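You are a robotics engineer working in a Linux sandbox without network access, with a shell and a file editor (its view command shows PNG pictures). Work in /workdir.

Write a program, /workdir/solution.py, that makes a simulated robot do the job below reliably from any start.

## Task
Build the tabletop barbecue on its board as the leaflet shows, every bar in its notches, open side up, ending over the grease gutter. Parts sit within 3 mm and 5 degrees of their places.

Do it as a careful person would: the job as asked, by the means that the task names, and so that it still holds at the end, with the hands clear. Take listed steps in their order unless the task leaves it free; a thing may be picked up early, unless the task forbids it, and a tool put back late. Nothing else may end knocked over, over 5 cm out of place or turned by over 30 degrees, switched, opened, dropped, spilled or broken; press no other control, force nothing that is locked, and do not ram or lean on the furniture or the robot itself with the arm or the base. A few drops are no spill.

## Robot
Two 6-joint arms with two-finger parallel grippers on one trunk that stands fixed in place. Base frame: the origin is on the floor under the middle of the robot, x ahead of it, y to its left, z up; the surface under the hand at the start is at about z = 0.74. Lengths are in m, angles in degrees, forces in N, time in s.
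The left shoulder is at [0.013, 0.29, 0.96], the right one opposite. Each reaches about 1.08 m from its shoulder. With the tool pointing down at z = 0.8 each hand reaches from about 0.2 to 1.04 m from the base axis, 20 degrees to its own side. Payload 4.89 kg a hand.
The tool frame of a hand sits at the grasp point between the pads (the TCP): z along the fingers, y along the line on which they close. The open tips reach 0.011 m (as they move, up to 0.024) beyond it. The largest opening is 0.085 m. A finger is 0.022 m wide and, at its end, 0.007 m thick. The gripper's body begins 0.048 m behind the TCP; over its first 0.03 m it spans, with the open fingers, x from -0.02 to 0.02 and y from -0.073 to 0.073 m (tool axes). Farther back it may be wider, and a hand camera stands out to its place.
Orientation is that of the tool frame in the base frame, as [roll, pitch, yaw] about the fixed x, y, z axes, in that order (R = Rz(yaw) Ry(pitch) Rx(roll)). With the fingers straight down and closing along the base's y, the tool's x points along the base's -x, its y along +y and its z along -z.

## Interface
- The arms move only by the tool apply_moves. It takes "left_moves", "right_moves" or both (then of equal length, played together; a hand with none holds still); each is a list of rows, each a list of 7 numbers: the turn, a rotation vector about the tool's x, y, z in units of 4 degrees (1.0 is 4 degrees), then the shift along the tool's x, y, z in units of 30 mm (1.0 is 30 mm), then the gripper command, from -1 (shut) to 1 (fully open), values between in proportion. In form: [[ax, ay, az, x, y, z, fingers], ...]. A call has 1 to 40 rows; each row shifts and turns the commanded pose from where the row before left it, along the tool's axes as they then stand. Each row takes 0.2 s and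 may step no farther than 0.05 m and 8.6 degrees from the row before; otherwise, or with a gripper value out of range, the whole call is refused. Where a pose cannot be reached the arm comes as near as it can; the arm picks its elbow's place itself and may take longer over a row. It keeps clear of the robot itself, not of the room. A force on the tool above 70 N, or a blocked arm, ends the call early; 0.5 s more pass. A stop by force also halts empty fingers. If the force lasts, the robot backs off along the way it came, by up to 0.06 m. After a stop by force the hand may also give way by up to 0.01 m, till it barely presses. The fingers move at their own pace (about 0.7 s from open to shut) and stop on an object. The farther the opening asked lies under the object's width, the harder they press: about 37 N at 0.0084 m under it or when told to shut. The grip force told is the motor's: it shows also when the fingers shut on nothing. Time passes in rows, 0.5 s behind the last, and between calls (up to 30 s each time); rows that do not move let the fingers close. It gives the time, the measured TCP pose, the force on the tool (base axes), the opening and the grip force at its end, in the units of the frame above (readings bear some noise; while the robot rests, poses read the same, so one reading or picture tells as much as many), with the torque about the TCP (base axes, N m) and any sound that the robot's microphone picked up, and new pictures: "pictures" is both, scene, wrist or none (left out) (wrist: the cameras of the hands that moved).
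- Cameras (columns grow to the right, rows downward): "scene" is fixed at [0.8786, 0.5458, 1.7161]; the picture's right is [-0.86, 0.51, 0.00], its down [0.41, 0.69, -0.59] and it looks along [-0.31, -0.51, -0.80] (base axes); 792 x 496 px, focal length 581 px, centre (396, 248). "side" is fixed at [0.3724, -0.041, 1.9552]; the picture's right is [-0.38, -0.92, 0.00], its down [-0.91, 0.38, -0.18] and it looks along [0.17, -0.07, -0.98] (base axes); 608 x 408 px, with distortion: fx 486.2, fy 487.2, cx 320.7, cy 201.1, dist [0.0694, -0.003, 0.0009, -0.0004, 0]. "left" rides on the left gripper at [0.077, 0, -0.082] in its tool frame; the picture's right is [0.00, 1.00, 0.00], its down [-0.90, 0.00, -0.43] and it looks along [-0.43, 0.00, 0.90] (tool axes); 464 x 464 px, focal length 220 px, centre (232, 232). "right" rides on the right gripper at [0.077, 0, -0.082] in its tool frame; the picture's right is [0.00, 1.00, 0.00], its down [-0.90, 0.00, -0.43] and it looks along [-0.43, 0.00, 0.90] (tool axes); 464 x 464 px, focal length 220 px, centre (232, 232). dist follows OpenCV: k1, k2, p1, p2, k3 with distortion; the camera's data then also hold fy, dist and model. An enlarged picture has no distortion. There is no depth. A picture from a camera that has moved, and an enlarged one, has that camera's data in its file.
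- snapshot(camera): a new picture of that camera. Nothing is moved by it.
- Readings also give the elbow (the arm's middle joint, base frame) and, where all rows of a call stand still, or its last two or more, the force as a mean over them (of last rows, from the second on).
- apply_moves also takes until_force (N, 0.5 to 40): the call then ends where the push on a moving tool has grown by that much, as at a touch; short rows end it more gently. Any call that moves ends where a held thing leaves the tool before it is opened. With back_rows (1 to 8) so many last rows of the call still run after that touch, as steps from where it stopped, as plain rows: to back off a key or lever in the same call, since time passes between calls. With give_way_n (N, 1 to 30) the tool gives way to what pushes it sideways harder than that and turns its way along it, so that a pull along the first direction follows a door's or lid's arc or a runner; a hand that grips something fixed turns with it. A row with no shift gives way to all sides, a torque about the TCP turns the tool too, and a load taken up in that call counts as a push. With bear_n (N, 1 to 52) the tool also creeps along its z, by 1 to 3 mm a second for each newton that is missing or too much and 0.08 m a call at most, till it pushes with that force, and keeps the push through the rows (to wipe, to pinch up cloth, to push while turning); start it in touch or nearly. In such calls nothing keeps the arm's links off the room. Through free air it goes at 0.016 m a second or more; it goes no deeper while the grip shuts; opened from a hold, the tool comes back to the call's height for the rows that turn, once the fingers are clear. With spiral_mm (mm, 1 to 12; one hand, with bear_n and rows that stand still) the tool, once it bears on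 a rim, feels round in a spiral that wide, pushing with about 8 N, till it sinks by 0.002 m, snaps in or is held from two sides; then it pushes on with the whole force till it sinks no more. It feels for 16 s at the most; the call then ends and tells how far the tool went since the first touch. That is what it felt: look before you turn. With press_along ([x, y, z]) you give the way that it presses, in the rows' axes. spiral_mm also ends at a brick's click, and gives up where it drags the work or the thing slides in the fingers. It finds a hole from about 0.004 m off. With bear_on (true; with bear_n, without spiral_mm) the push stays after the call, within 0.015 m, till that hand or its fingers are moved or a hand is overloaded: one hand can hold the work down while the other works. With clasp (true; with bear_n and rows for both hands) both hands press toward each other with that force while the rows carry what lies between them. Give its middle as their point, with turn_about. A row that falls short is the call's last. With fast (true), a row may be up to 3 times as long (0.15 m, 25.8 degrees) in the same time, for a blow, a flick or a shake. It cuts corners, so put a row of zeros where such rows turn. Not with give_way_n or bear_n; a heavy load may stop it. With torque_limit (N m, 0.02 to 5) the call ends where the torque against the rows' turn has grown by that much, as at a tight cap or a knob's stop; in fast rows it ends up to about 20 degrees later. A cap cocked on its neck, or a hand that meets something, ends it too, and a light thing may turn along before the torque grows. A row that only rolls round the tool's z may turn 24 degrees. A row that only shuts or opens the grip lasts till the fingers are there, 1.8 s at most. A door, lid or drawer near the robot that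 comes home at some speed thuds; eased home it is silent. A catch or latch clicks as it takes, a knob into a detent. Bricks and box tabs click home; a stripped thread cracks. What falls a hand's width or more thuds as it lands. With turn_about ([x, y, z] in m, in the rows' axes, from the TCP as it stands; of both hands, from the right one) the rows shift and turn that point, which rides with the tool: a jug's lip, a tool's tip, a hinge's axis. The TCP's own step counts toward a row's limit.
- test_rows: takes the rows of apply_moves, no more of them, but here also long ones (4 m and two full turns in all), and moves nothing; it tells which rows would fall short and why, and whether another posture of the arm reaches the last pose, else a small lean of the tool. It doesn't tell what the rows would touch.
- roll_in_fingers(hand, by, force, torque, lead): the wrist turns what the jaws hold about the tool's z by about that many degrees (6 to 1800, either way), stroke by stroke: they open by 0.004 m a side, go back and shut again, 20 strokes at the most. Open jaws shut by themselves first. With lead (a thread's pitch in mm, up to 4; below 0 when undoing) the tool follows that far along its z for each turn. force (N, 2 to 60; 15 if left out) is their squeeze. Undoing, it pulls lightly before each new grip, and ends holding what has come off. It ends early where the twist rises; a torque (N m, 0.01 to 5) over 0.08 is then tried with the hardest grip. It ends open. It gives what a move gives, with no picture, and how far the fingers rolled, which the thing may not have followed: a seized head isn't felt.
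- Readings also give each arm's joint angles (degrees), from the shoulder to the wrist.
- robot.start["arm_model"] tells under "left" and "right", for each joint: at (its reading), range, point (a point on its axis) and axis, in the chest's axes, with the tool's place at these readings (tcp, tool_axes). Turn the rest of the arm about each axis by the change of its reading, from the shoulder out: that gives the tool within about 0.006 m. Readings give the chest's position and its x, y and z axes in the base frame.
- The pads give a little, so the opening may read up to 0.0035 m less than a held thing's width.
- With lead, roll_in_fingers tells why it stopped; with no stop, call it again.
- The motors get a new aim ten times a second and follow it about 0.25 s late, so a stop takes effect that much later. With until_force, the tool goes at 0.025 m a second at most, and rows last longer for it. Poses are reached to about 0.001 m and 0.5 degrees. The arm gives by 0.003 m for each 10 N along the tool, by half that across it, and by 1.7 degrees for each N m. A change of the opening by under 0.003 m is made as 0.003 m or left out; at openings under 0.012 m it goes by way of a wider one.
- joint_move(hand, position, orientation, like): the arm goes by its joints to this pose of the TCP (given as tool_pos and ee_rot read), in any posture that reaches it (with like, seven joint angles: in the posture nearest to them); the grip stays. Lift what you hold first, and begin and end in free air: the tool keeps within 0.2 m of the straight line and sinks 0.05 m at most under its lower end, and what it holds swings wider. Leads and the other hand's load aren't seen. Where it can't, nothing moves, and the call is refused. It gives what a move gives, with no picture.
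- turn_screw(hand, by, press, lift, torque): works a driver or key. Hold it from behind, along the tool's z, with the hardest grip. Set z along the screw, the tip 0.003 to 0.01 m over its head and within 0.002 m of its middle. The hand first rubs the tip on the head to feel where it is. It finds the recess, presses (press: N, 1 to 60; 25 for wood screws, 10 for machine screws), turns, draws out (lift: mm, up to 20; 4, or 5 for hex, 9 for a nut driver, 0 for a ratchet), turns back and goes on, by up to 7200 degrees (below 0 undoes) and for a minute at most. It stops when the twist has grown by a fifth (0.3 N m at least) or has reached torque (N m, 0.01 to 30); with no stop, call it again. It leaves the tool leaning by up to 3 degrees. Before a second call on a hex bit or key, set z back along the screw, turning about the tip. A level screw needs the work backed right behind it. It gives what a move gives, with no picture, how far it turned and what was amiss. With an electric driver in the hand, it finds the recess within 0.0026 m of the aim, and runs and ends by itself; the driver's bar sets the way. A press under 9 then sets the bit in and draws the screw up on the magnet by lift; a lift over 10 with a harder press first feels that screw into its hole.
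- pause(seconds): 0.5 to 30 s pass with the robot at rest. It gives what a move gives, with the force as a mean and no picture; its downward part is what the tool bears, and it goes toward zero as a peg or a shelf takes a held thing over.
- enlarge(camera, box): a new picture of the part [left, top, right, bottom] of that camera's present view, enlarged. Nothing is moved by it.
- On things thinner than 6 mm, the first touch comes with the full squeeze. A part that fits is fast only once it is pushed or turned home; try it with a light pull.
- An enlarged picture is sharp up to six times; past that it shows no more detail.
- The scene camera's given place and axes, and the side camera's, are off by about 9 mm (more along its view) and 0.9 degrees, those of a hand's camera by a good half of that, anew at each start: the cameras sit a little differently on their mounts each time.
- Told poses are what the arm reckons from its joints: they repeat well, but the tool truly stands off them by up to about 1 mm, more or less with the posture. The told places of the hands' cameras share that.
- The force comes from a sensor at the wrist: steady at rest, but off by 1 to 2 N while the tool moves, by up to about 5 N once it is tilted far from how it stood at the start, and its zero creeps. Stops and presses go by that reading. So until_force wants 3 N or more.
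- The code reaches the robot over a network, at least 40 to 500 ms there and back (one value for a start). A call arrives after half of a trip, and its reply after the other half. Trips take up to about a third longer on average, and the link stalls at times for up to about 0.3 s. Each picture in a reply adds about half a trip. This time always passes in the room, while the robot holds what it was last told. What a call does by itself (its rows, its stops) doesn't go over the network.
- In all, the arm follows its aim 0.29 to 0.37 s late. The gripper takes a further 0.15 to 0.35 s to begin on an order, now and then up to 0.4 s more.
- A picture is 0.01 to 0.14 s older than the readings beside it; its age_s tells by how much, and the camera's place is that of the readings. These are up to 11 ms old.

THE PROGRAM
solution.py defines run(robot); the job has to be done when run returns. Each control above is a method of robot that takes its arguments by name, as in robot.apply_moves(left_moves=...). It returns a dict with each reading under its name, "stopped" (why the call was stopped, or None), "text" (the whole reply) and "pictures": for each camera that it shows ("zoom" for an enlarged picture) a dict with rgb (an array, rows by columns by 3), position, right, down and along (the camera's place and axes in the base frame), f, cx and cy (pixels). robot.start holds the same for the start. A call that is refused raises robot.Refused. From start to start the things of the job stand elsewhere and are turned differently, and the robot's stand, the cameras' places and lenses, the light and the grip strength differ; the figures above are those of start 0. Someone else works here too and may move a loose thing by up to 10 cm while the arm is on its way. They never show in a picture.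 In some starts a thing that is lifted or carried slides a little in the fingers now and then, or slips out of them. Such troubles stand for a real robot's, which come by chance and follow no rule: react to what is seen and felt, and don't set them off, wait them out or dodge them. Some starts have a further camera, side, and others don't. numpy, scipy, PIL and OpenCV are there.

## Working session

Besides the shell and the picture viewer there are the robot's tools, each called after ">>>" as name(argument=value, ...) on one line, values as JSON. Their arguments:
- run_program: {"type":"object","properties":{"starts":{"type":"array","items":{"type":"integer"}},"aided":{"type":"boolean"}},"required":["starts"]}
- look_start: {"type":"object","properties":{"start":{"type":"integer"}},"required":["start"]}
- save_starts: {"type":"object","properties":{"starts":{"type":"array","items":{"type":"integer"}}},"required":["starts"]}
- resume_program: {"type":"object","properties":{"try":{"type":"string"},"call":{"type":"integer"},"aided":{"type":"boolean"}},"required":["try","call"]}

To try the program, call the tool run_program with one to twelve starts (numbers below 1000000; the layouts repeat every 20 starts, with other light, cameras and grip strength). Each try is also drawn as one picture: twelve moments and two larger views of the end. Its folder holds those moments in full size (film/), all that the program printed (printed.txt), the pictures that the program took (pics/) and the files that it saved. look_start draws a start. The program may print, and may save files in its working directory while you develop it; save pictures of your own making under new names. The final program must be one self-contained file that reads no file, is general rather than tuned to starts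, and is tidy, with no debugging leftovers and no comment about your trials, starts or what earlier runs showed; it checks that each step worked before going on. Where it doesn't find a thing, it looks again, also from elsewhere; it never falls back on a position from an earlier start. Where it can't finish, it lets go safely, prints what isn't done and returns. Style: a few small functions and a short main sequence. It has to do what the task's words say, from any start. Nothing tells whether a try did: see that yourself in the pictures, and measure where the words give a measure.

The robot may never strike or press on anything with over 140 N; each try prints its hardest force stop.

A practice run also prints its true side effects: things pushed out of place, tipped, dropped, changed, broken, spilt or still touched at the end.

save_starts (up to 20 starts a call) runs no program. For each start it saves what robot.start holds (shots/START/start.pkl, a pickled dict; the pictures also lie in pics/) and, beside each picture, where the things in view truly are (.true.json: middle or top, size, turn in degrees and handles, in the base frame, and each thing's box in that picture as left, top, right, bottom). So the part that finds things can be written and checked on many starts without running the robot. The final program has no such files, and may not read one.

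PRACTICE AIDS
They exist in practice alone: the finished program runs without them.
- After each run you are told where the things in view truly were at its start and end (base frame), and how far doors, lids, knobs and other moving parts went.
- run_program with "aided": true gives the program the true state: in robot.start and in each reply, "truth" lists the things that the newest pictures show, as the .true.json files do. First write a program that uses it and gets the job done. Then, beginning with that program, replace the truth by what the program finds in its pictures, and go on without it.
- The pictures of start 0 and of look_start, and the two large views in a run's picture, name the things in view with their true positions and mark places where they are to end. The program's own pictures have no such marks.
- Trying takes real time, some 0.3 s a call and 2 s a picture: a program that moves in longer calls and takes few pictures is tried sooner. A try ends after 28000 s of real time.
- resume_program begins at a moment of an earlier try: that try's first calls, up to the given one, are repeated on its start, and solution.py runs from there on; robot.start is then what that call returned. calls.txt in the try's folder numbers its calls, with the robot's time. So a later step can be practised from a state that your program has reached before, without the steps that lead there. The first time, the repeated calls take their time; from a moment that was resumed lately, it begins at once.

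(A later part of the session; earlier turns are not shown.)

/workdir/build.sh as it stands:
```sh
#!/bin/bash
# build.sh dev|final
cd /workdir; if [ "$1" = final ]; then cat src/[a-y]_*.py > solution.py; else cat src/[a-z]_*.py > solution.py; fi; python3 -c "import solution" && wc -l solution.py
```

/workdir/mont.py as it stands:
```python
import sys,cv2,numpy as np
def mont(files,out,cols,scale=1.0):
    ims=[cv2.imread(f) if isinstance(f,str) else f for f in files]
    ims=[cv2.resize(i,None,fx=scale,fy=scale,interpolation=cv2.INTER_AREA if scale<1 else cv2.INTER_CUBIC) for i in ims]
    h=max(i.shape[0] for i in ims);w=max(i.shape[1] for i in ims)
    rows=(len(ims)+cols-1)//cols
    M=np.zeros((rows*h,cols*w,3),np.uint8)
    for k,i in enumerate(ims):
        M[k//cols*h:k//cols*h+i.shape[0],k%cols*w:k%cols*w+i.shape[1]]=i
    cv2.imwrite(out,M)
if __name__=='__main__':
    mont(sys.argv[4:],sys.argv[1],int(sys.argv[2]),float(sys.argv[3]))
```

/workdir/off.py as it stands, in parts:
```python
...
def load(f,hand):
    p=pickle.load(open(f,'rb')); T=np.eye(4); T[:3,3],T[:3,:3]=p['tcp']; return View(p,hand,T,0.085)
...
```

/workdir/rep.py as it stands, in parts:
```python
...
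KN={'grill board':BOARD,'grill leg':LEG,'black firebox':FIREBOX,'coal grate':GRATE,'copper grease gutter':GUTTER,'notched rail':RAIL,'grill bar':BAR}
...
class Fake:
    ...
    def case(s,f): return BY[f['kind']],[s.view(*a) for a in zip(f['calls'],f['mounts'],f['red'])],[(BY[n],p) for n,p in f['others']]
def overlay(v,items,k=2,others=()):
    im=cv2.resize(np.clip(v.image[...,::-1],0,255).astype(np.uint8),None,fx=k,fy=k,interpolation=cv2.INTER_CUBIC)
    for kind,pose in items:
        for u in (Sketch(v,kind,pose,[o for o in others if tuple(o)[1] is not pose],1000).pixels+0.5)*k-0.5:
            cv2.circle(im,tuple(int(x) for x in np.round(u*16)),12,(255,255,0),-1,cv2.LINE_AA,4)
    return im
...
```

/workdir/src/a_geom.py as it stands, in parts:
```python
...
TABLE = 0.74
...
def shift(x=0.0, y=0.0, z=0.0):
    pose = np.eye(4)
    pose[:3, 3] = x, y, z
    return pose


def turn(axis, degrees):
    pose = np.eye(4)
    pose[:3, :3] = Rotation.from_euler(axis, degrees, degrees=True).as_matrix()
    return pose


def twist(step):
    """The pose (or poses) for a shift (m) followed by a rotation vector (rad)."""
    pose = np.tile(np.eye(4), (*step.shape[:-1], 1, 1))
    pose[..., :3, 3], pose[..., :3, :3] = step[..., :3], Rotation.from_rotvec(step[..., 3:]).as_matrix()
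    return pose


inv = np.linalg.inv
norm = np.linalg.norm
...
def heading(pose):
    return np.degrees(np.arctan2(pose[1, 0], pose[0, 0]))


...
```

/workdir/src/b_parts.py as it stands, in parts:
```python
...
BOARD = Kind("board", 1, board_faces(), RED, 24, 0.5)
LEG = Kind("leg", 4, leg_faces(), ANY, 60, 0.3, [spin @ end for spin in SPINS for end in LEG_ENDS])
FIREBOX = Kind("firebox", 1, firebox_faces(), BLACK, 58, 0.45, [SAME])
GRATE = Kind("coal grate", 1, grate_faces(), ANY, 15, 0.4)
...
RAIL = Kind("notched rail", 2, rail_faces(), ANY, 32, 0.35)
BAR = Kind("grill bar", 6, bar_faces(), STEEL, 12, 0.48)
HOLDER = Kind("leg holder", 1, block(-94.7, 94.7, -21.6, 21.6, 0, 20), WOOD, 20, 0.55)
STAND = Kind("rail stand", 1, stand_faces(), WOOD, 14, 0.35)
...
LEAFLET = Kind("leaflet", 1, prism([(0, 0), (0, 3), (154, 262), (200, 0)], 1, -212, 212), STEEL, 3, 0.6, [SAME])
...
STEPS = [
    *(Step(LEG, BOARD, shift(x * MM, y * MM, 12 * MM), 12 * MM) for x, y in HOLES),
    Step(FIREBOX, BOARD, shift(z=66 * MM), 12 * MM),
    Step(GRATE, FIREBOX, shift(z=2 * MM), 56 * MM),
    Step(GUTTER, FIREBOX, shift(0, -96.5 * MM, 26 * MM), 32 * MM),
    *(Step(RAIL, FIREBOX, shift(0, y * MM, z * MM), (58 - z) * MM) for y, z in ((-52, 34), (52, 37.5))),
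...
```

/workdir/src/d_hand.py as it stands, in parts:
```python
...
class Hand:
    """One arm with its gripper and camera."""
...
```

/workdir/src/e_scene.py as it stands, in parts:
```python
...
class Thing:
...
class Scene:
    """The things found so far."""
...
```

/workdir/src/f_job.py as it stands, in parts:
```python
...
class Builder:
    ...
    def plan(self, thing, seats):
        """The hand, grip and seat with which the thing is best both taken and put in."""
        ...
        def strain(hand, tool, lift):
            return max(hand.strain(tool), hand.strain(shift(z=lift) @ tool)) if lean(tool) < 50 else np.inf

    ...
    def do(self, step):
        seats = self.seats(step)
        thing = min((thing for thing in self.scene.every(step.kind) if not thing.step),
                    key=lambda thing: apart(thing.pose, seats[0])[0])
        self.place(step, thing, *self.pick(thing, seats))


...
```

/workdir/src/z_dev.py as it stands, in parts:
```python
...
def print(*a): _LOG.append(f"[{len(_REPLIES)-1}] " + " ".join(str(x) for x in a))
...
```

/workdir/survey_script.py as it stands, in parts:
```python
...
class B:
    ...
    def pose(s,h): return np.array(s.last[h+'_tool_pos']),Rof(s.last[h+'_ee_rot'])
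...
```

```bash
cd /workdir && sed -i 's/if lean(tool) < 50 else/if lean(tool @ DOWN) < 50 else/' src/f_job.py && head -c 400 shots/0/pics/000_scene.true.json; cat > dry.py <<'EOF'
import rep,json
from rep import *
from builtins import print
def tpose(t):
    k=KN[t['name']]; T=shift(*t['centre'])@turn('z',t['yaw']+90*(k is BAR))@inv(k.middle)
    return k,T@shift(0,0.016*(k is FIREBOX),0)
def layout(s):
    T={}
    for f in glob.glob(f'shots/{s}/pics/*.true.json'):
        j=json.load(open(f)); j=j if isinstance(j,list) else j['things']
        for t in j: T[t['name'],tuple(t['centre'])]=t
    truth=sorted([tpose(t) for t in T.values()],key=lambda t:t[0] is not BOARD)
    L=[T for k,T in truth if k is LEG]; R=[T for k,T in truth if k is RAIL]; G=[T for k,T in truth if k is GRATE][0]
    a=L[0].copy(); a[:3,3]=np.mean([T[:3,3] for T in L],0); a[2,3]=TABLE
    b=R[0].copy(); b[:3,3]=np.mean([T[:3,3] for T in R],0); b[2,3]=TABLE
    return [Thing(*t) for t in truth+[(HOLDER,a),(STAND,b),(LEAFLET,shift(G[0,3]+0.115,G[1,3],TABLE))]]
class Ideal:
    class Refused(Exception): pass
    def __init__(s,st):
        s.start=pickle.load(open(f'shots/{st}/start.pkl','rb')); s.r=dict(s.start); s.rows=0
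        s.P={h:shift(*s.r[h+'_tool_pos'])@turn('xyz',s.r[h+'_ee_rot']) for h in ('left','right')}; s.w=0
    def apply_moves(s,**k):
        for h in s.P:
            for r in k.get(h+'_moves',[]):
                r=np.array(r); assert norm(r[:3])*4<8.6 and norm(r[3:6])*0.03<0.05 and abs(r[6])<=1; s.rows+=1
                s.P[h]=s.P[h]@twist(np.r_[r[3:6]*0.03,np.radians(r[:3]*4)]); s.r[h+'_grip_width']=(r[6]+1)*0.0425 or s.w
            s.r[h+'_tool_pos']=s.P[h][:3,3].tolist(); s.r[h+'_ee_rot']=Rotation.from_matrix(s.P[h][:3,:3]).as_euler('xyz',degrees=True)
        return dict(s.r)
if __name__=='__main__':
  Hand.look=lambda s:None; Scene.refit=lambda *a,**k:True; plan=Builder.plan
  for s in (sys.argv[1:] or range(20)):
    r=Ideal(s); b=Builder(r); b.scene.things=layout(s); b.scene.wall=b.scene.things[-1].pose[0,3]+0.21; out=[]; t0=time.time()
    def pl(self,thing,*a,**k):
        o=plan(self,thing,*a,**k); r.w=o[1].width; out.append(f'{o[0].side[0]}{o[1].cost:.0f}'); return o
    Builder.plan=pl
    for st in STEPS:
        try: b.do(st)
        except (Mishap,ValueError) as e: out.append(str(e)[:32])
    print(s,' '.join(out),r.rows,round(time.time()-t0))
EOF
python3 dry.py
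```

```text
{"time_s": 0.0, "things": [{"name": "grill board", "centre": [0.499, -0.048, 0.752], "size": [0.3, 0.22, 0.024], "yaw": -82.0, "tilt": 0, "foot_top_z": [0.74, 0.764], "box": [313, 171, 490, 324]}, {"name": "grill leg", "centre": [0.748, 0.29, 0.781], "size": [0.016, 0.016, 0.066], "yaw": -73.0, "tilt": 0, "foot_top_z": [0.748, 0.814], "box": [369, 435, 380, 453]}, {"name": "grill leg", "centre": [0 l0 l0 l0 l0 l0 r0 r0 r0 r0 r0 r0 r0 r0 r0 r0 1336 3
1 l0 l0 l0 l0 l0 l0 r0 r0 r0 r1 r0 r0 r0 r0 r0 1341 3
2 l0 l0 l0 l0 l0 l0 r0 r0 r0 r0 r0 r0 r0 r0 r0 1311 4
3 l0 l0 l0 l1 l0 r0 r0 r0 r0 r0 r0 r0 r0 r0 r0 1298 3
4 l0 l0 l0 l0 l0 l0 r0 r0 r0 r0 r0 r0 r0 r0 r0 1358 3
5 l0 l0 l0 l0 l0 l0 r0 r0 r0 r0 r0 r0 r0 r0 r0 1306 4
6 l0 l0 l0 l0 l0 l0 r0 r0 r0 l0 l0 r0 r0 r0 r0 1380 4
7 l0 l0 l0 l0 l0 l0 r0 r0 r0 r0 r0 r0 r0 r0 r0 1327 3
8 l0 l0 l0 l0 l0 l0 r0 r0 r0 r0 r0 r0 r0 r0 r0 1365 3
9 l0 l0 l0 l0 l0 l0 r0 r0 r0 r0 r0 r0 r0 r0 r0 1351 4
10 l0 l0 l0 l0 l0 l0 r0 r0 r0 l0 r0 r0 r0 r0 r0 1423 4
11 l0 l0 l0 l0 l0 r0 r0 r0 r0 r0 r0 r0 r0 r0 r0 1302 3
12 l0 l0 l0 l0 l0 l0 r0 r0 r0 r0 r0 r0 r0 r0 r0 1373 4
13 l0 l0 l0 l0 l0 l0 r0 r0 r0 r0 r0 r0 r0 r0 r0 1335 3
14 l0 l0 l0 l0 l0 l0 r0 r0 r0 r0 r0 r0 r0 r0 r0 1357 4
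15 l0 l0 l0 l0 l0 l0 r0 r0 r0 r0 r0 r0 r0 r0 r0 1337 3
16 l0 l0 l0 l0 l0 l0 r1 r0 r0 r0 r0 r0 r0 r0 r0 1373 5
17 l0 l0 l0 l0 l0 l0 r0 r0 r0 l0 l0 l0 r0 r2 r0 1394 3
18 l0 l0 l0 l0 l0 l0 r0 r0 r0 r0 r0 r0 r0 r0 r0 1319 3
19 l0 l0 l0 l0 l0 r0 r0 r0 r0 r0 r0 r0 r0 r0 r0 1334 4
```

```bash
cd /workdir && ./build.sh dev
```

```text
932 solution.py
```

>>> run_program(starts=[0], aided=true)

```text
start 0: the program ran to its end; ended at 563 s after 258 calls; force stops 0; side effects: none; picture: runs/008_start0/film.png
truly, at the start (base frame, m): grill board middle [0.499, -0.048, 0.752], turned -82.0 degrees; grill leg middle [0.748, 0.29, 0.781], turned -73.0 degrees; grill leg middle [0.762, 0.244, 0.781], turned -73.0 degrees; grill leg middle [0.776, 0.198, 0.781], turned -73.0 degrees; grill leg middle [0.79, 0.152, 0.781], turned -73.0 degrees; black firebox middle [0.529, 0.32, 0.769], turned -70.0 degrees; coal grate middle [0.761, -0.03, 0.759], turned -95.0 degrees; notched rail middle [0.621, -0.547, 0.769], turned -25.0 degrees; notched rail middle [0.602, -0.587, 0.769], turned -25.0 degrees; grill bar middle [0.625, -0.271, 0.76], turned -92.0 degrees; grill bar middle [0.624, -0.307, 0.76], turned -92.0 degrees; grill bar middle [0.623, -0.343, 0.76], turned -92.0 degrees; grill bar middle [0.622, -0.379, 0.76], turned -92.0 degrees; grill bar middle [0.621, -0.415, 0.76], turned -92.0 degrees; grill bar middle [0.62, -0.451, 0.76], turned -92.0 degrees; copper grease gutter middle [0.827, -0.418, 0.75], turned 126.0 degrees
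truly, at the end (base frame, m): grill board middle [0.499, -0.048, 0.752], turned -82.0 degrees; grill leg middle [0.422, 0.068, 0.785], turned -80.0 degrees; grill leg middle [0.54, 0.085, 0.785], turned -81.0 degrees; grill leg middle [0.576, -0.164, 0.785], turned -111.0 degrees; black firebox middle [0.483, -0.051, 0.835], turned -82.0 degrees; coal grate middle [0.499, -0.049, 0.829], turned -82.0 degrees; notched rail middle [0.446, -0.056, 0.857], turned 98.0 degrees; notched rail middle [0.55, -0.042, 0.861], turned 98.0 degrees; grill bar middle [0.476, 0.039, 0.877], turned -82.0 degrees; grill bar middle [0.624, -0.307, 0.76], turned -92.0 degrees; grill bar middle [0.623, -0.343, 0.76], turned -92.0 degrees; grill bar middle [0.622, -0.379, 0.76], turned -92.0 degrees; grill bar middle [0.621, -0.415, 0.76], turned -92.0 degrees; grill bar middle [0.62, -0.451, 0.76], turned -92.0 degrees; copper grease gutter middle [0.403, -0.06, 0.842], turned -82.0 degrees; bar holder middle [0.623, -0.36, 0.748], turned -91.0 degrees
e(step, thing, *self.pick(thing, seats))
                             ~~~~~~~~~^^^^^^^^^^^^^^
  File "solution.py", line 845, in pick
    raise Mishap(f"the {thing.kind.name} is not where it was")
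<run_path>.Mishap: the grill bar is not where it was

calls 259 cpu 25
```

```bash
cd /workdir && cat $(ls -d runs/*_start0 | tail -1)/log.txt | sed 's/  */ /g' | cut -c1-150
```

```text
[52] fit leg True [0.5, 0.49] [0.1 0.3 0. ] [ 0. 0. -0.]
[58] fit leg HELD True [0.54] [ 0.7 0.2 -1. ] [ 0. -0.6 -0. ]
[58] fit board True [0.95] [ 0.4 -0.3 0. ] [0. 0. 0.1]
[61] fit leg HELD True [0.57] [-0.3 -0. -0.1] [ 0.1 0.4 -0. ]
[61] fit board True [0.96, 0.96] [0. 0.1 0. ] [ 0. 0. -0.]
[68] fit board True [0.97, 0.98] [-0.2 -0.4 -0. ] [ 0. 0. -0.]
[68] fit leg True [0.6, 0.68] [-0.1 -0.6 -0.6] [-0.5 0. 0. ]
[68] leg [ 0.3 -0.5 -0.3] 0.3
[72] fit leg True [0.5, 0.47] [-0.1 0.2 0. ] [ 0. 0. -0.]
[78] fit leg HELD True [0.53] [ 0.2 0.5 -0. ] [-0.1 -0.2 -0. ]
[78] fit board True [0.97] [-0.3 0.4 -0. ] [ 0. 0. -0.1]
[81] fit leg HELD True [0.53] [-0.4 0.1 0.3] [ 0. 0.3 -0. ]
[81] fit board True [0.96, 0.97] [-0. -0. 0.] [ 0. 0. -0.]
[88] fit board True [0.98, 0.98] [ 0.2 -0. -0. ] [0. 0. 0.1]
[88] fit leg True [0.59, 0.65] [ 0.1 0.4 -0.3] [-0.5 0.2 -0. ]
[88] leg [-0.2 0.1 0.5] 0.5
[92] fit leg True [0.51, 0.49] [-0.3 0.7 0. ] [ 0. 0. -0.]
[98] fit leg HELD True [0.51] [-0.3 0.4 -0.2] [-0.1 0.2 -0. ]
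[98] fit board True [0.85] [-0.5 -0. -0. ] [0. 0. 0.1]
[101] fit leg HELD True [0.49] [-0.2 -0.1 0.1] [ 0. 0.1 -0. ]
[101] fit board True [0.83, 0.77] [0.1 0. 0. ] [ 0. 0. -0.]
[108] fit board True [0.84, 0.87] [-0.1 -0.1 -0. ] [ 0. 0. -0.]
[108] fit leg True [0.69, 0.61] [0.4 0.3 0.2] [-0.7 0.3 -0. ]
[108] leg [0.5 0.2 0.5] 0.5
[112] fit leg True [0.47, 0.49] [0.1 0.3 0. ] [ 0. 0. -0.]
[118] fit leg HELD True [0.53] [-0.6 0.1 0.7] [-0.1 0.4 -0. ]
[118] fit board True [0.88] [-0.7 0.1 -0. ] [ 0. 0. -0.1]
[121] fit leg HELD True [0.51] [-0.3 0. 0. ] [ 0. -0.1 -0. ]
[121] fit board True [0.88, 0.86] [-0. 0. -0.] [ 0. 0. -0.]
[128] fit board True [0.88, 0.87] [ 0.4 0.1 -0. ] [0. 0. 0.]
[128] fit leg True [0.64, 0.7] [0.4 0.1 0.1] [-0.4 0.5 -0. ]
[128] leg [ 0.2 -0.2 0.6] 0.5
[133] fit firebox True [0.77, 0.68] [0.1 0.4 0. ] [0. 0. 0.2]
[139] fit firebox HELD True [0.82] [-0. 0.2 2.3] [-0.5 0.3 -0.1]
[139] fit board True [0.98] [0.4 0. 0. ] [ 0. 0. -0.]
[142] fit firebox HELD True [0.84] [-0. 0. -0.] [-0. 0. -0.]
[142] fit board True [0.95, 0.99] [-0. 0. -0.] [ 0. 0. -0.]
[149] fit board True [0.97, 0.8] [-0.2 -0.3 -0. ] [0. 0. 0.]
[149] fit firebox True [0.76, 0.78] [ 0.5 -0.7 -0.4] [ 0.2 -0.4 -0.2]
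[149] firebox [ 0.6 -1. 0.6] 0.5
[155] fit coal grate True [0.67, 0.73] [-0.2 0. 0. ] [0. 0. 0.]
[161] fit coal grate HELD True [0.76] [-0.7 -0. -0.2] [ 0.2 0.4 -0.1]
[161] fit firebox True [0.68] [0.3 0.3 0. ] [-0. 0. -0.1]
[164] fit coal grate HELD True [0.74] [ 0.4 -0. -0.6] [ 0.2 -0.3 0.1]
[164] fit firebox True [0.64, 0.66] [-0. 0.1 0. ] [0. 0. 0.1]
[166] STOP stopped in row 32 (right hand): the force on the tool changed by as mu [[0.0, -0.1, -1.6]]
[171] fit firebox True [0.68, 0.72] [ 0. -0.3 0. ] [-0. 0. 0.]
[171] fit coal grate True [0.75, 0.7] [-0.1 0.1 -0.3] [ 0.2 -0.3 0.3]
[171] coal grate [ 0.3 -0.8 1.5] 0.5
[176] fit grease gutter True [0.73, 0.78] [-0.4 0.5 0. ] [ 0. 0. -0.3]
[182] fit grease gutter HELD True [0.66] [2.5 0.1 0.7] [-0.8 -1.4 -0.2]
[182] fit firebox True [0.67] [-0.1 0.1 0. ] [-0. 0. 0.1]
[185] fit grease gutter HELD True [0.67] [-0.1 -0. 0.2] [-0.4 0.2 -0.1]
[185] fit firebox True [0.64, 0.55] [ 0. -0.3 0. ] [ 0. 0. -0.1]
[192] fit firebox True [0.57, 0.66] [-0.2 0.1 0. ] [-0. 0. 0.1]
[192] fit grease gutter True [0.81, 0.77] [-1.3 1.1 -0. ] [-1.2 -1. 0.3]
[192] grease gutter [-2.5 1.6 0.7] 1.1
[197] fit notched rail True [0.64, 0.75] [-0.1 0. -0. ] [0. 0. 0.]
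[203] fit notched rail HELD True [0.75] [ 0.2 0. -1.2] [-0.1 0.1 0.2]
[203] fit firebox True [0.67] [ 0.3 -0.1 -0. ] [ 0. 0. -0.1]
[206] fit notched rail HELD True [0.77] [-0. 0.1 -0.3] [-0.2 -0.2 -0.1]
[206] fit firebox True [0.64, 0.58] [ 0.2 -0.2 -0. ] [-0. -0. 0.1]
[213] fit firebox True [0.62, 0.62] [-0. -0.1 -0. ] [-0. 0. -0.]
[213] fit notched rail True [0.72, 0.67] [ 0. 0.2 -0.3] [-0.3 -0.1 -0.1]
[213] notched rail [-0.4 0.2 0.6] 0.1
[217] fit notched rail True [0.52, 0.68] [-0.3 -0.1 -0. ] [0. 0. 0.2]
[223] fit notched rail HELD True [0.77] [ 0.8 -0. -0.2] [-0.2 0.5 -0.5]
[223] fit firebox True [0.64] [ 0.2 -0.2 -0. ] [0. 0. 0.1]
[226] fit notched rail HELD True [0.78] [-0. -0. 0.4] [-0.3 0.5 -0. ]
[226] fit firebox True [0.64, 0.63] [-0. -0. -0.] [-0. -0. 0.2]
[233] fit firebox True [0.72, 0.67] [-0.1 0.3 0. ] [ 0. 0. -0.]
[233] fit notched rail True [0.73, 0.69] [-0.4 0.1 -0.3] [ 0.4 0.1 -0.1]
[233] notched rail [-0.1 0.7 0.4] 0.2
[238] fit grill bar True [0.72, 0.64] [-0.3 1.7 -0. ] [ 0. 0. -0.6]
[244] fit grill bar HELD True [0.81] [-1.5 -0.1 -1.4] [ 0. 0.3 -0. ]
[244] fit firebox True [0.58] [-0.1 0.4 0. ] [0. 0. 0.]
[247] fit grill bar HELD True [0.82] [ 0.1 -0. -0.7] [ 0.1 0.2 -0. ]
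[247] fit firebox True [0.54, 0.61] [-0.3 0.1 0. ] [ 0. -0. -0.1]
[249] STOP stopped in row 8 (right hand): the force on the tool changed by as muc [[0.0, -0.2, -0.1]]
[254] fit firebox True [0.63, 0.71] [-0.1 -0.1 0. ] [ 0. -0. 0.]
[254] fit grill bar True [0.77, 0.66] [-0.9 -0.2 -2.4] [ 0.8 0.3 -0.1]
[254] grill bar [-0.7 0.2 1.1] 1.0
[258] fit grill bar False [0.05, 0.09] [0. 0. 0.] [0. 0. 0.]
[258] Traceback (most recent call last):
 File "solution.py", line 929, in run
 try: _run(_Rec(robot))
 ~~~~^^^^^^^^^^^^^
 File "solution.py", line 896, in run
 builder.do(step)
 ~~~~~~~~~~^^^^^^
 File "solution.py", line 889, in do
 self.place(step, thing, *self.pick(thing, seats))
 ~~~~~~~~~^^^^^^^^^^^^^^
 File "solution.py", line 845, in pick
 raise Mishap(f"the {thing.kind.name} is not where it was")
<run_path>.Mishap: the grill bar is not where it was
```

View /workdir/runs/008_start0/film.png

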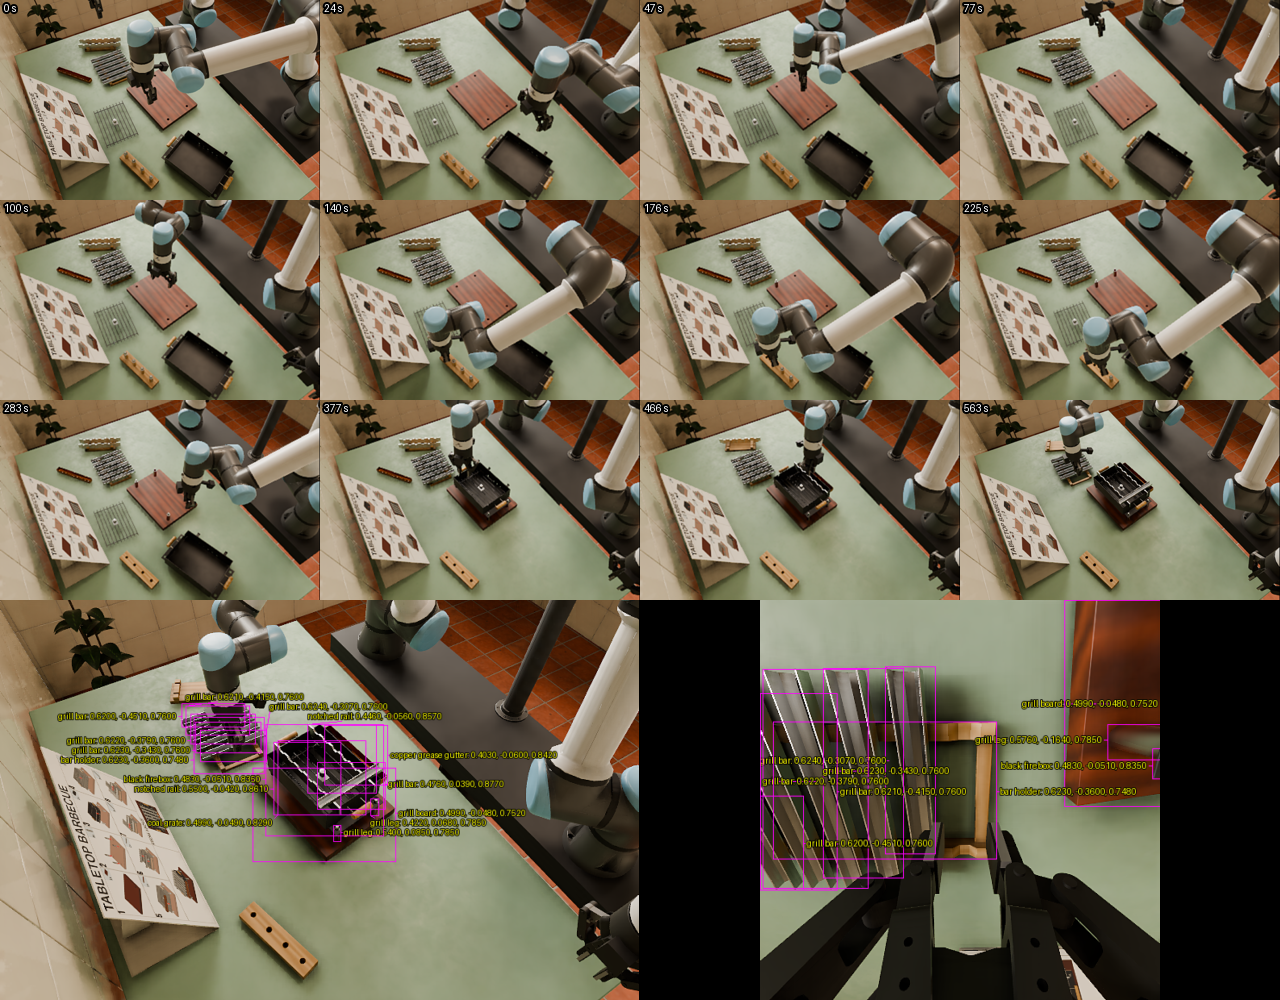

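```bash
cd /workdir && cat > t5.py <<'EOF'
from rep import *
from builtins import print
F=Fake('008_start0')
f=F.F[-1]; print(f['guess'][:3,3],heading(f['guess'])); print([(n,p[:3,3].round(3).tolist()) for n,p in f['others'] if 'bar' in n])
for i in list(range(134,146))+list(range(176,188))+list(range(239,251)):
    r=F.R[i]; h='left' if 'left_moves' in r['_call'][1] else 'right'
    print(i,r['time'],r[h+'_tool_pos'],r[h+'_ee_rot'],r[h+'_contact_force'],r[h+'_wrist_torque'],r[h+'_grip_width'],r[h+'_finger_force'])
print(F.R[249]['stopped'])
ims=[]
for f in F.F:
    if 'pivot' in f['o'] and f['calls'][0] in (61,142,164,185,206,247):
        k,vs,ot=F.case(f); ims.append(overlay(vs[0],[(k,f['pose'])],1))
mont(ims,'v/a.png',3)
EOF
python3 t5.py
```

```text
[ 0.62954486 -0.27014299  0.74      ] -2.2639036178622325
[('grill bar', [0.476, 0.039, 0.87]), ('grill bar', [0.622, -0.377, 0.752]), ('grill bar', [0.624, -0.309, 0.752]), ('grill bar', [0.62, -0.449, 0.752]), ('grill bar', [0.623, -0.341, 0.752])]
134 294.9 [0.4673, 0.2985, 0.8333] [-179.9, -0.2, 110.3] [0.3, 0.2, -0.2] [-0.05, 0.03, 0.02] 0.0237 0.0
135 298.3 [0.469, 0.299, 0.7891] [179.9, 0.2, 110.3] [0.5, -0.6, -0.1] [0.08, 0.05, 0.03] 0.0237 0.0
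136 299.9 [0.4688, 0.2987, 0.7881] [179.9, 0.2, 110.2] [-0.1, -0.5, -0.1] [-0.01, 0.14, -0.01] 0.0029 32.9
137 301.8 [0.4678, 0.299, 0.8343] [-179.7, -0.1, 110.3] [1.3, 0.1, -6.1] [-0.15, 0.54, 0.0] 0.0029 33.0
138 305.7 [0.4173, -0.06, 0.9014] [179.8, -0.4, 97.8] [0.7, 0.2, -5.0] [-0.1, 0.48, 0.03] 0.0029 32.5
139 306.9 [0.4173, -0.0598, 0.9015] [179.8, 0.2, 97.8] [0.4, -0.4, -5.4] [-0.01, 0.44, 0.03] 0.0029 33.1
140 308.3 [0.4184, -0.0594, 0.9019] [-179.6, 0.9, 97.8] [0.8, 0.2, -5.6] [-0.1, 0.5, 0.0] 0.0029 33.0
141 310.7 [0.4181, -0.0586, 0.8762] [-179.6, 0.9, 97.8] [1.2, 0.4, -5.4] [-0.11, 0.55, 0.01] 0.0029 32.9
142 311.9 [0.4181, -0.0586, 0.8763] [-179.6, 0.9, 97.8] [0.9, 0.6, -5.4] [-0.13, 0.52, 0.02] 0.0029 32.8
143 313.3 [0.4181, -0.0586, 0.8763] [-179.6, 0.9, 97.8] [0.6, 0.4, -5.4] [-0.1, 0.47, 0.02] 0.0029 32.8
144 316.3 [0.4178, -0.0594, 0.8577] [-179.7, 0.8, 97.9] [1.0, 0.7, -3.9] [0.13, 0.31, 0.05] 0.0029 32.8
145 318.1 [0.418, -0.0595, 0.8575] [-179.4, 1.2, 97.9] [-0.1, -0.1, 0.0] [0.0, -0.04, 0.03] 0.0239 0.0
176 388.4 [0.8372, -0.4094, 0.8169] [180.0, 0.2, 126.6] [-0.3, 0.1, 0.0] [-0.03, -0.04, 0.01] 0.0127 0.1
177 389.8 [0.8382, -0.41, 0.8167] [-179.8, -0.3, 126.1] [-0.1, 0.1, 0.0] [-0.03, 0.0, 0.01] 0.0127 0.1
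178 393.1 [0.8378, -0.4108, 0.7724] [-179.9, 0.1, 126.1] [0.2, 0.1, 0.4] [-0.04, 0.03, 0.02] 0.0127 0.0
179 394.7 [0.8378, -0.4108, 0.7726] [180.0, 0.2, 126.1] [0.0, 0.1, 0.1] [-0.08, -0.01, 0.01] 0.0029 32.0
180 396.7 [0.8372, -0.4104, 0.8171] [180.0, 0.2, 126.1] [0.0, 0.1, -1.0] [-0.02, 0.0, 0.0] 0.0029 32.7
181 402.9 [0.3906, -0.0641, 0.934] [-179.6, 0.3, -82.0] [-0.1, 0.1, -1.0] [-0.03, -0.01, 0.02] 0.0029 32.6
182 404.0 [0.3908, -0.0642, 0.9342] [-179.6, 0.3, -82.0] [-0.1, 0.3, -1.0] [-0.05, 0.0, 0.01] 0.0029 32.1
183 405.4 [0.3903, -0.0613, 0.9336] [-178.8, -1.8, -82.5] [0.2, 0.1, -0.8] [-0.02, 0.03, 0.0] 0.0029 32.4
184 408.0 [0.3906, -0.0612, 0.9041] [-178.8, -1.8, -82.5] [0.2, 0.4, -1.1] [-0.08, 0.04, 0.01] 0.0029 32.0
185 409.2 [0.3906, -0.0612, 0.9041] [-178.8, -1.8, -82.5] [0.1, 0.2, -0.9] [-0.04, 0.03, 0.02] 0.0029 32.2
186 410.6 [0.3898, -0.0622, 0.904] [-178.5, -1.4, -82.0] [-0.1, 0.0, -1.0] [0.0, 0.01, 0.01] 0.0029 32.1
187 415.6 [0.3907, -0.0606, 0.8656] [-178.2, -0.5, -82.4] [-0.5, 1.3, 2.3] [0.24, 0.05, 0.05] 0.0029 32.3
239 524.7 [0.6255, -0.2708, 0.8301] [-179.9, 0.2, 178.3] [0.1, 0.0, 0.2] [-0.02, 0.02, 0.01] 0.0281 0.0
240 528.1 [0.6242, -0.2701, 0.7858] [179.9, -0.3, 178.8] [-0.3, -0.1, 0.2] [-0.02, -0.02, 0.01] 0.0281 0.0
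241 529.6 [0.6241, -0.2701, 0.7859] [179.9, -0.3, 178.8] [-0.2, -0.3, 0.4] [0.02, 0.02, 0.0] 0.02 37.0
242 531.6 [0.6249, -0.2705, 0.8306] [-179.9, 0.2, 178.8] [0.1, 0.0, -1.4] [-0.02, 0.02, 0.01] 0.02 36.6
243 535.5 [0.4759, 0.0391, 0.9445] [-180.0, 2.2, -172.1] [0.5, 0.2, -0.5] [-0.04, 0.07, 0.01] 0.02 36.6
244 536.6 [0.4759, 0.0391, 0.9446] [-179.9, 2.3, -172.1] [0.0, 0.1, -0.1] [-0.04, 0.01, 0.01] 0.02 36.7
245 538.1 [0.4744, 0.0388, 0.9443] [-179.6, 2.6, -171.6] [0.2, 0.0, -0.5] [-0.01, 0.02, 0.0] 0.02 37.0
246 540.7 [0.4745, 0.0383, 0.9148] [-179.6, 2.7, -171.6] [0.3, 0.4, -0.5] [-0.08, 0.06, 0.01] 0.02 37.0
247 541.8 [0.4744, 0.0382, 0.9148] [-179.6, 2.6, -171.6] [0.3, 0.3, -0.6] [-0.06, 0.06, 0.01] 0.02 37.1
248 543.3 [0.4745, 0.0381, 0.9151] [180.0, 2.9, -172.0] [-0.2, 0.0, -0.5] [-0.03, -0.01, 0.02] 0.02 36.8
249 545.8 [0.4741, 0.0391, 0.9035] [-179.9, 2.8, -172.0] [0.0, -0.2, -0.1] [0.01, 0.03, 0.01] 0.02 37.4
250 547.4 [0.474, 0.0392, 0.9035] [-179.5, 2.5, -172.0] [0.3, 0.0, 0.0] [-0.02, 0.06, 0.01] 0.0281 0.0
stopped in row 8 (right hand): the force on the tool changed by as much as was asked; the commanded pose now lies on the row's line, as far along as the tool got
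```

View /workdir/v/a.png

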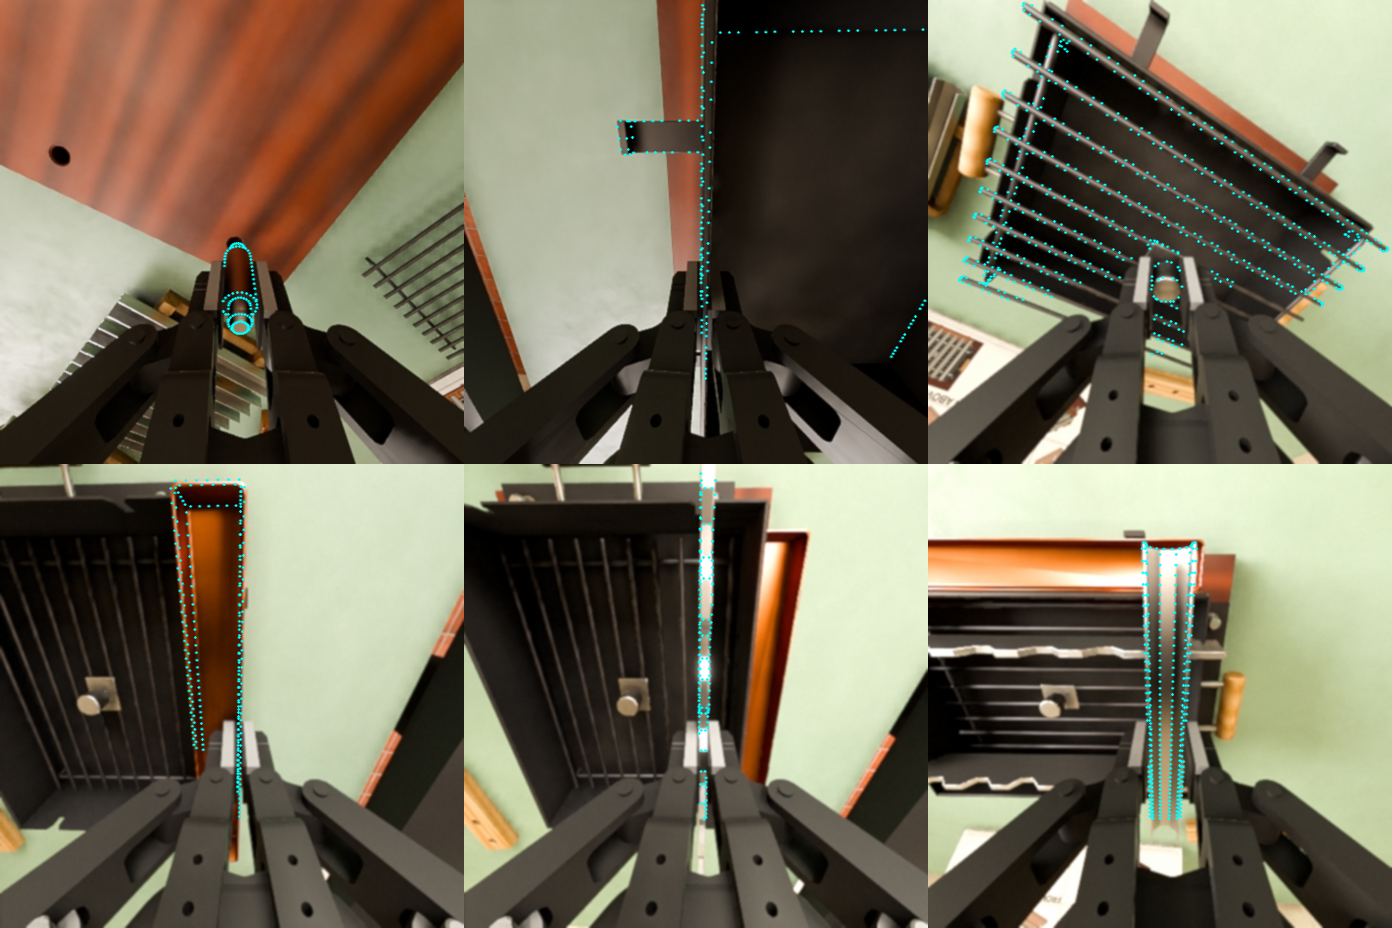

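```bash
cd /workdir && cat > t6.py <<'EOF'
from rep import *
from builtins import print
F=Fake('008_start0')
P={h:shift(*F.R[0][h+'_tool_pos'])@turn('xyz',F.R[0][h+'_ee_rot']) for h in ('left','right')}
for i in range(1,150):
    r=F.R[i]; k=r['_call'][1]; h='left' if 'left_moves' in k else 'right'; p0=P[h]
    for w in k[h+'_moves']:
        w=np.array(w); P[h]=P[h]@twist(np.r_[w[3:6]*0.03,np.radians(w[:3]*4)])
    M=shift(*r[h+'_tool_pos'])@turn('xyz',r[h+'_ee_rot'])
    if 68<i<88 or 130<i<148: print(i,((P[h]-p0)[:3,3]*1000).round(0),((M-P[h])[:3,3]*1000).round(1),Rotation.from_matrix(M[:3,:3]@P[h][:3,:3].T).as_rotvec(degrees=True).round(1))
ims=[]
for c,box in ((182,(160,10,260,110)),(244,(180,50,280,150))):
    f=[f for f in F.F if 'pivot' in f['o'] and f['calls'][0]==c][0]
    k,vs,ot=F.case(f); x0,y0,x1,y1=[6*b for b in box]
    ims.append(overlay(vs[0],[(k,f['guess'])],6)[y0:y1,x0:x1])
mont(ims,'v/a.png',2)
EOF
python3 t6.py
```

```text
69 [284. 491.  -2.] [-0.9  1.  -1.1] [-0.1  0.   0.2]
70 [0. 0. 0.] [-1.   0.7 -0.8] [-0.1 -0.1  0.2]
71 [-46. -61. -55.] [-0.9  0.4 -0.6] [-0.   0.1  0.1]
72 [0. 0. 0.] [-0.9  0.5 -0.4] [-0.1  0.   0.1]
73 [ 0. -0. -0.] [-1.   0.6 -0.2] [-0.   0.1  0.1]
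74 [  0.  -0. -45.] [-0.9  0.9 -0.5] [-0.   0.2  0.1]
75 [0. 0. 0.] [-0.9  0.9 -0.4] [-0.   0.2  0.1]
76 [-0. -0. 45.] [-1.4  0.4 -0.4] [0.  0.3 0.1]
77 [-319. -378.    4.] [-0.  -0.4 -0.3] [-0.4  0.2  0.3]
78 [0. 0. 0.] [ 0.4 -0.  -0.4] [-0.3  0.2  0.3]
79 [-2. -0. -0.] [ 0.8 -0.3 -0.9] [-0.1  0.   0.2]
80 [ -0.   0. -26.] [ 0.8 -0.5 -0.8] [ 0.  -0.2  0. ]
81 [0. 0. 0.] [ 0.9 -0.5 -0.7] [ 0.  -0.2  0. ]
82 [-0.  0.  0.] [ 1.3 -0.9 -1. ] [-0.  0. -0.]
83 [ -0.   0. -18.] [ 1.6 -0.9 -0.3] [-0.   0.2 -0.1]
84 [0. 0. 0.] [ 1.6 -0.9 -0.3] [-0.   0.2  0.4]
85 [-0. -0. 44.] [ 1.6 -1.5  0.8] [-0.2  0.   0.3]
86 [0. 0. 0.] [ 1.6 -1.4  0.5] [-0.3  0.1  0.3]
87 [74. 19. 54.] [ 1.2 -0.5 -0.2] [0.  0.  0.2]
131 [0. 0. 0.] [-0.7 -0.3 -0.3] [-0.   0.   0.4]
132 [ 55.  52. -55.] [ 0.  -0.4 -0.2] [-0.1 -0.2  0.1]
133 [0. 0. 0.] [-0.3 -0.5 -0.2] [-0.1 -0.2  0.1]
134 [-0.  0. -0.] [-1.  -0.5 -0.4] [ 0.  -0.   0.1]
135 [  1.  -0. -45.] [-0.1  0.1  0.2] [-0.1 -0.2  0.2]
136 [0. 0. 0.] [-0.3 -0.2 -0.8] [-0.1 -0.2  0.1]
137 [-1. -0. 45.] [-0.7  0.5 -0.1] [-0.2  0.1  0.2]
138 [ -51. -359.   66.] [-0.5  0.3  0.9] [ 0.3 -0.  -0. ]
139 [0. 0. 0.] [-0.5  0.5  1. ] [-0.3 -0.1 -0. ]
140 [1. 1. 1.] [-0.2  0.1  0.4] [-0.3 -0.2 -0.1]
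141 [ -0.   0. -26.] [-0.1  0.4  0.6] [-0.2 -0.3 -0.2]
142 [0. 0. 0.] [-0.1  0.4  0.7] [-0.2 -0.3 -0.2]
143 [-0. -0.  0.] [0.  0.9 0.6] [-0.1 -0.4 -0.2]
144 [ -0.  -0. -19.] [-0.   0.5  1.3] [ 0.  -0.6 -0.1]
145 [0. 0. 0.] [0.2 0.4 1.1] [-0.4 -0.3 -0.1]
146 [ 0.  0. 45.] [-0.3  0.3  1.1] [-0.2 -0.2 -0. ]
147 [0. 0. 0.] [-0.3  0.3  0.8] [-0.2 -0.2 -0. ]
```

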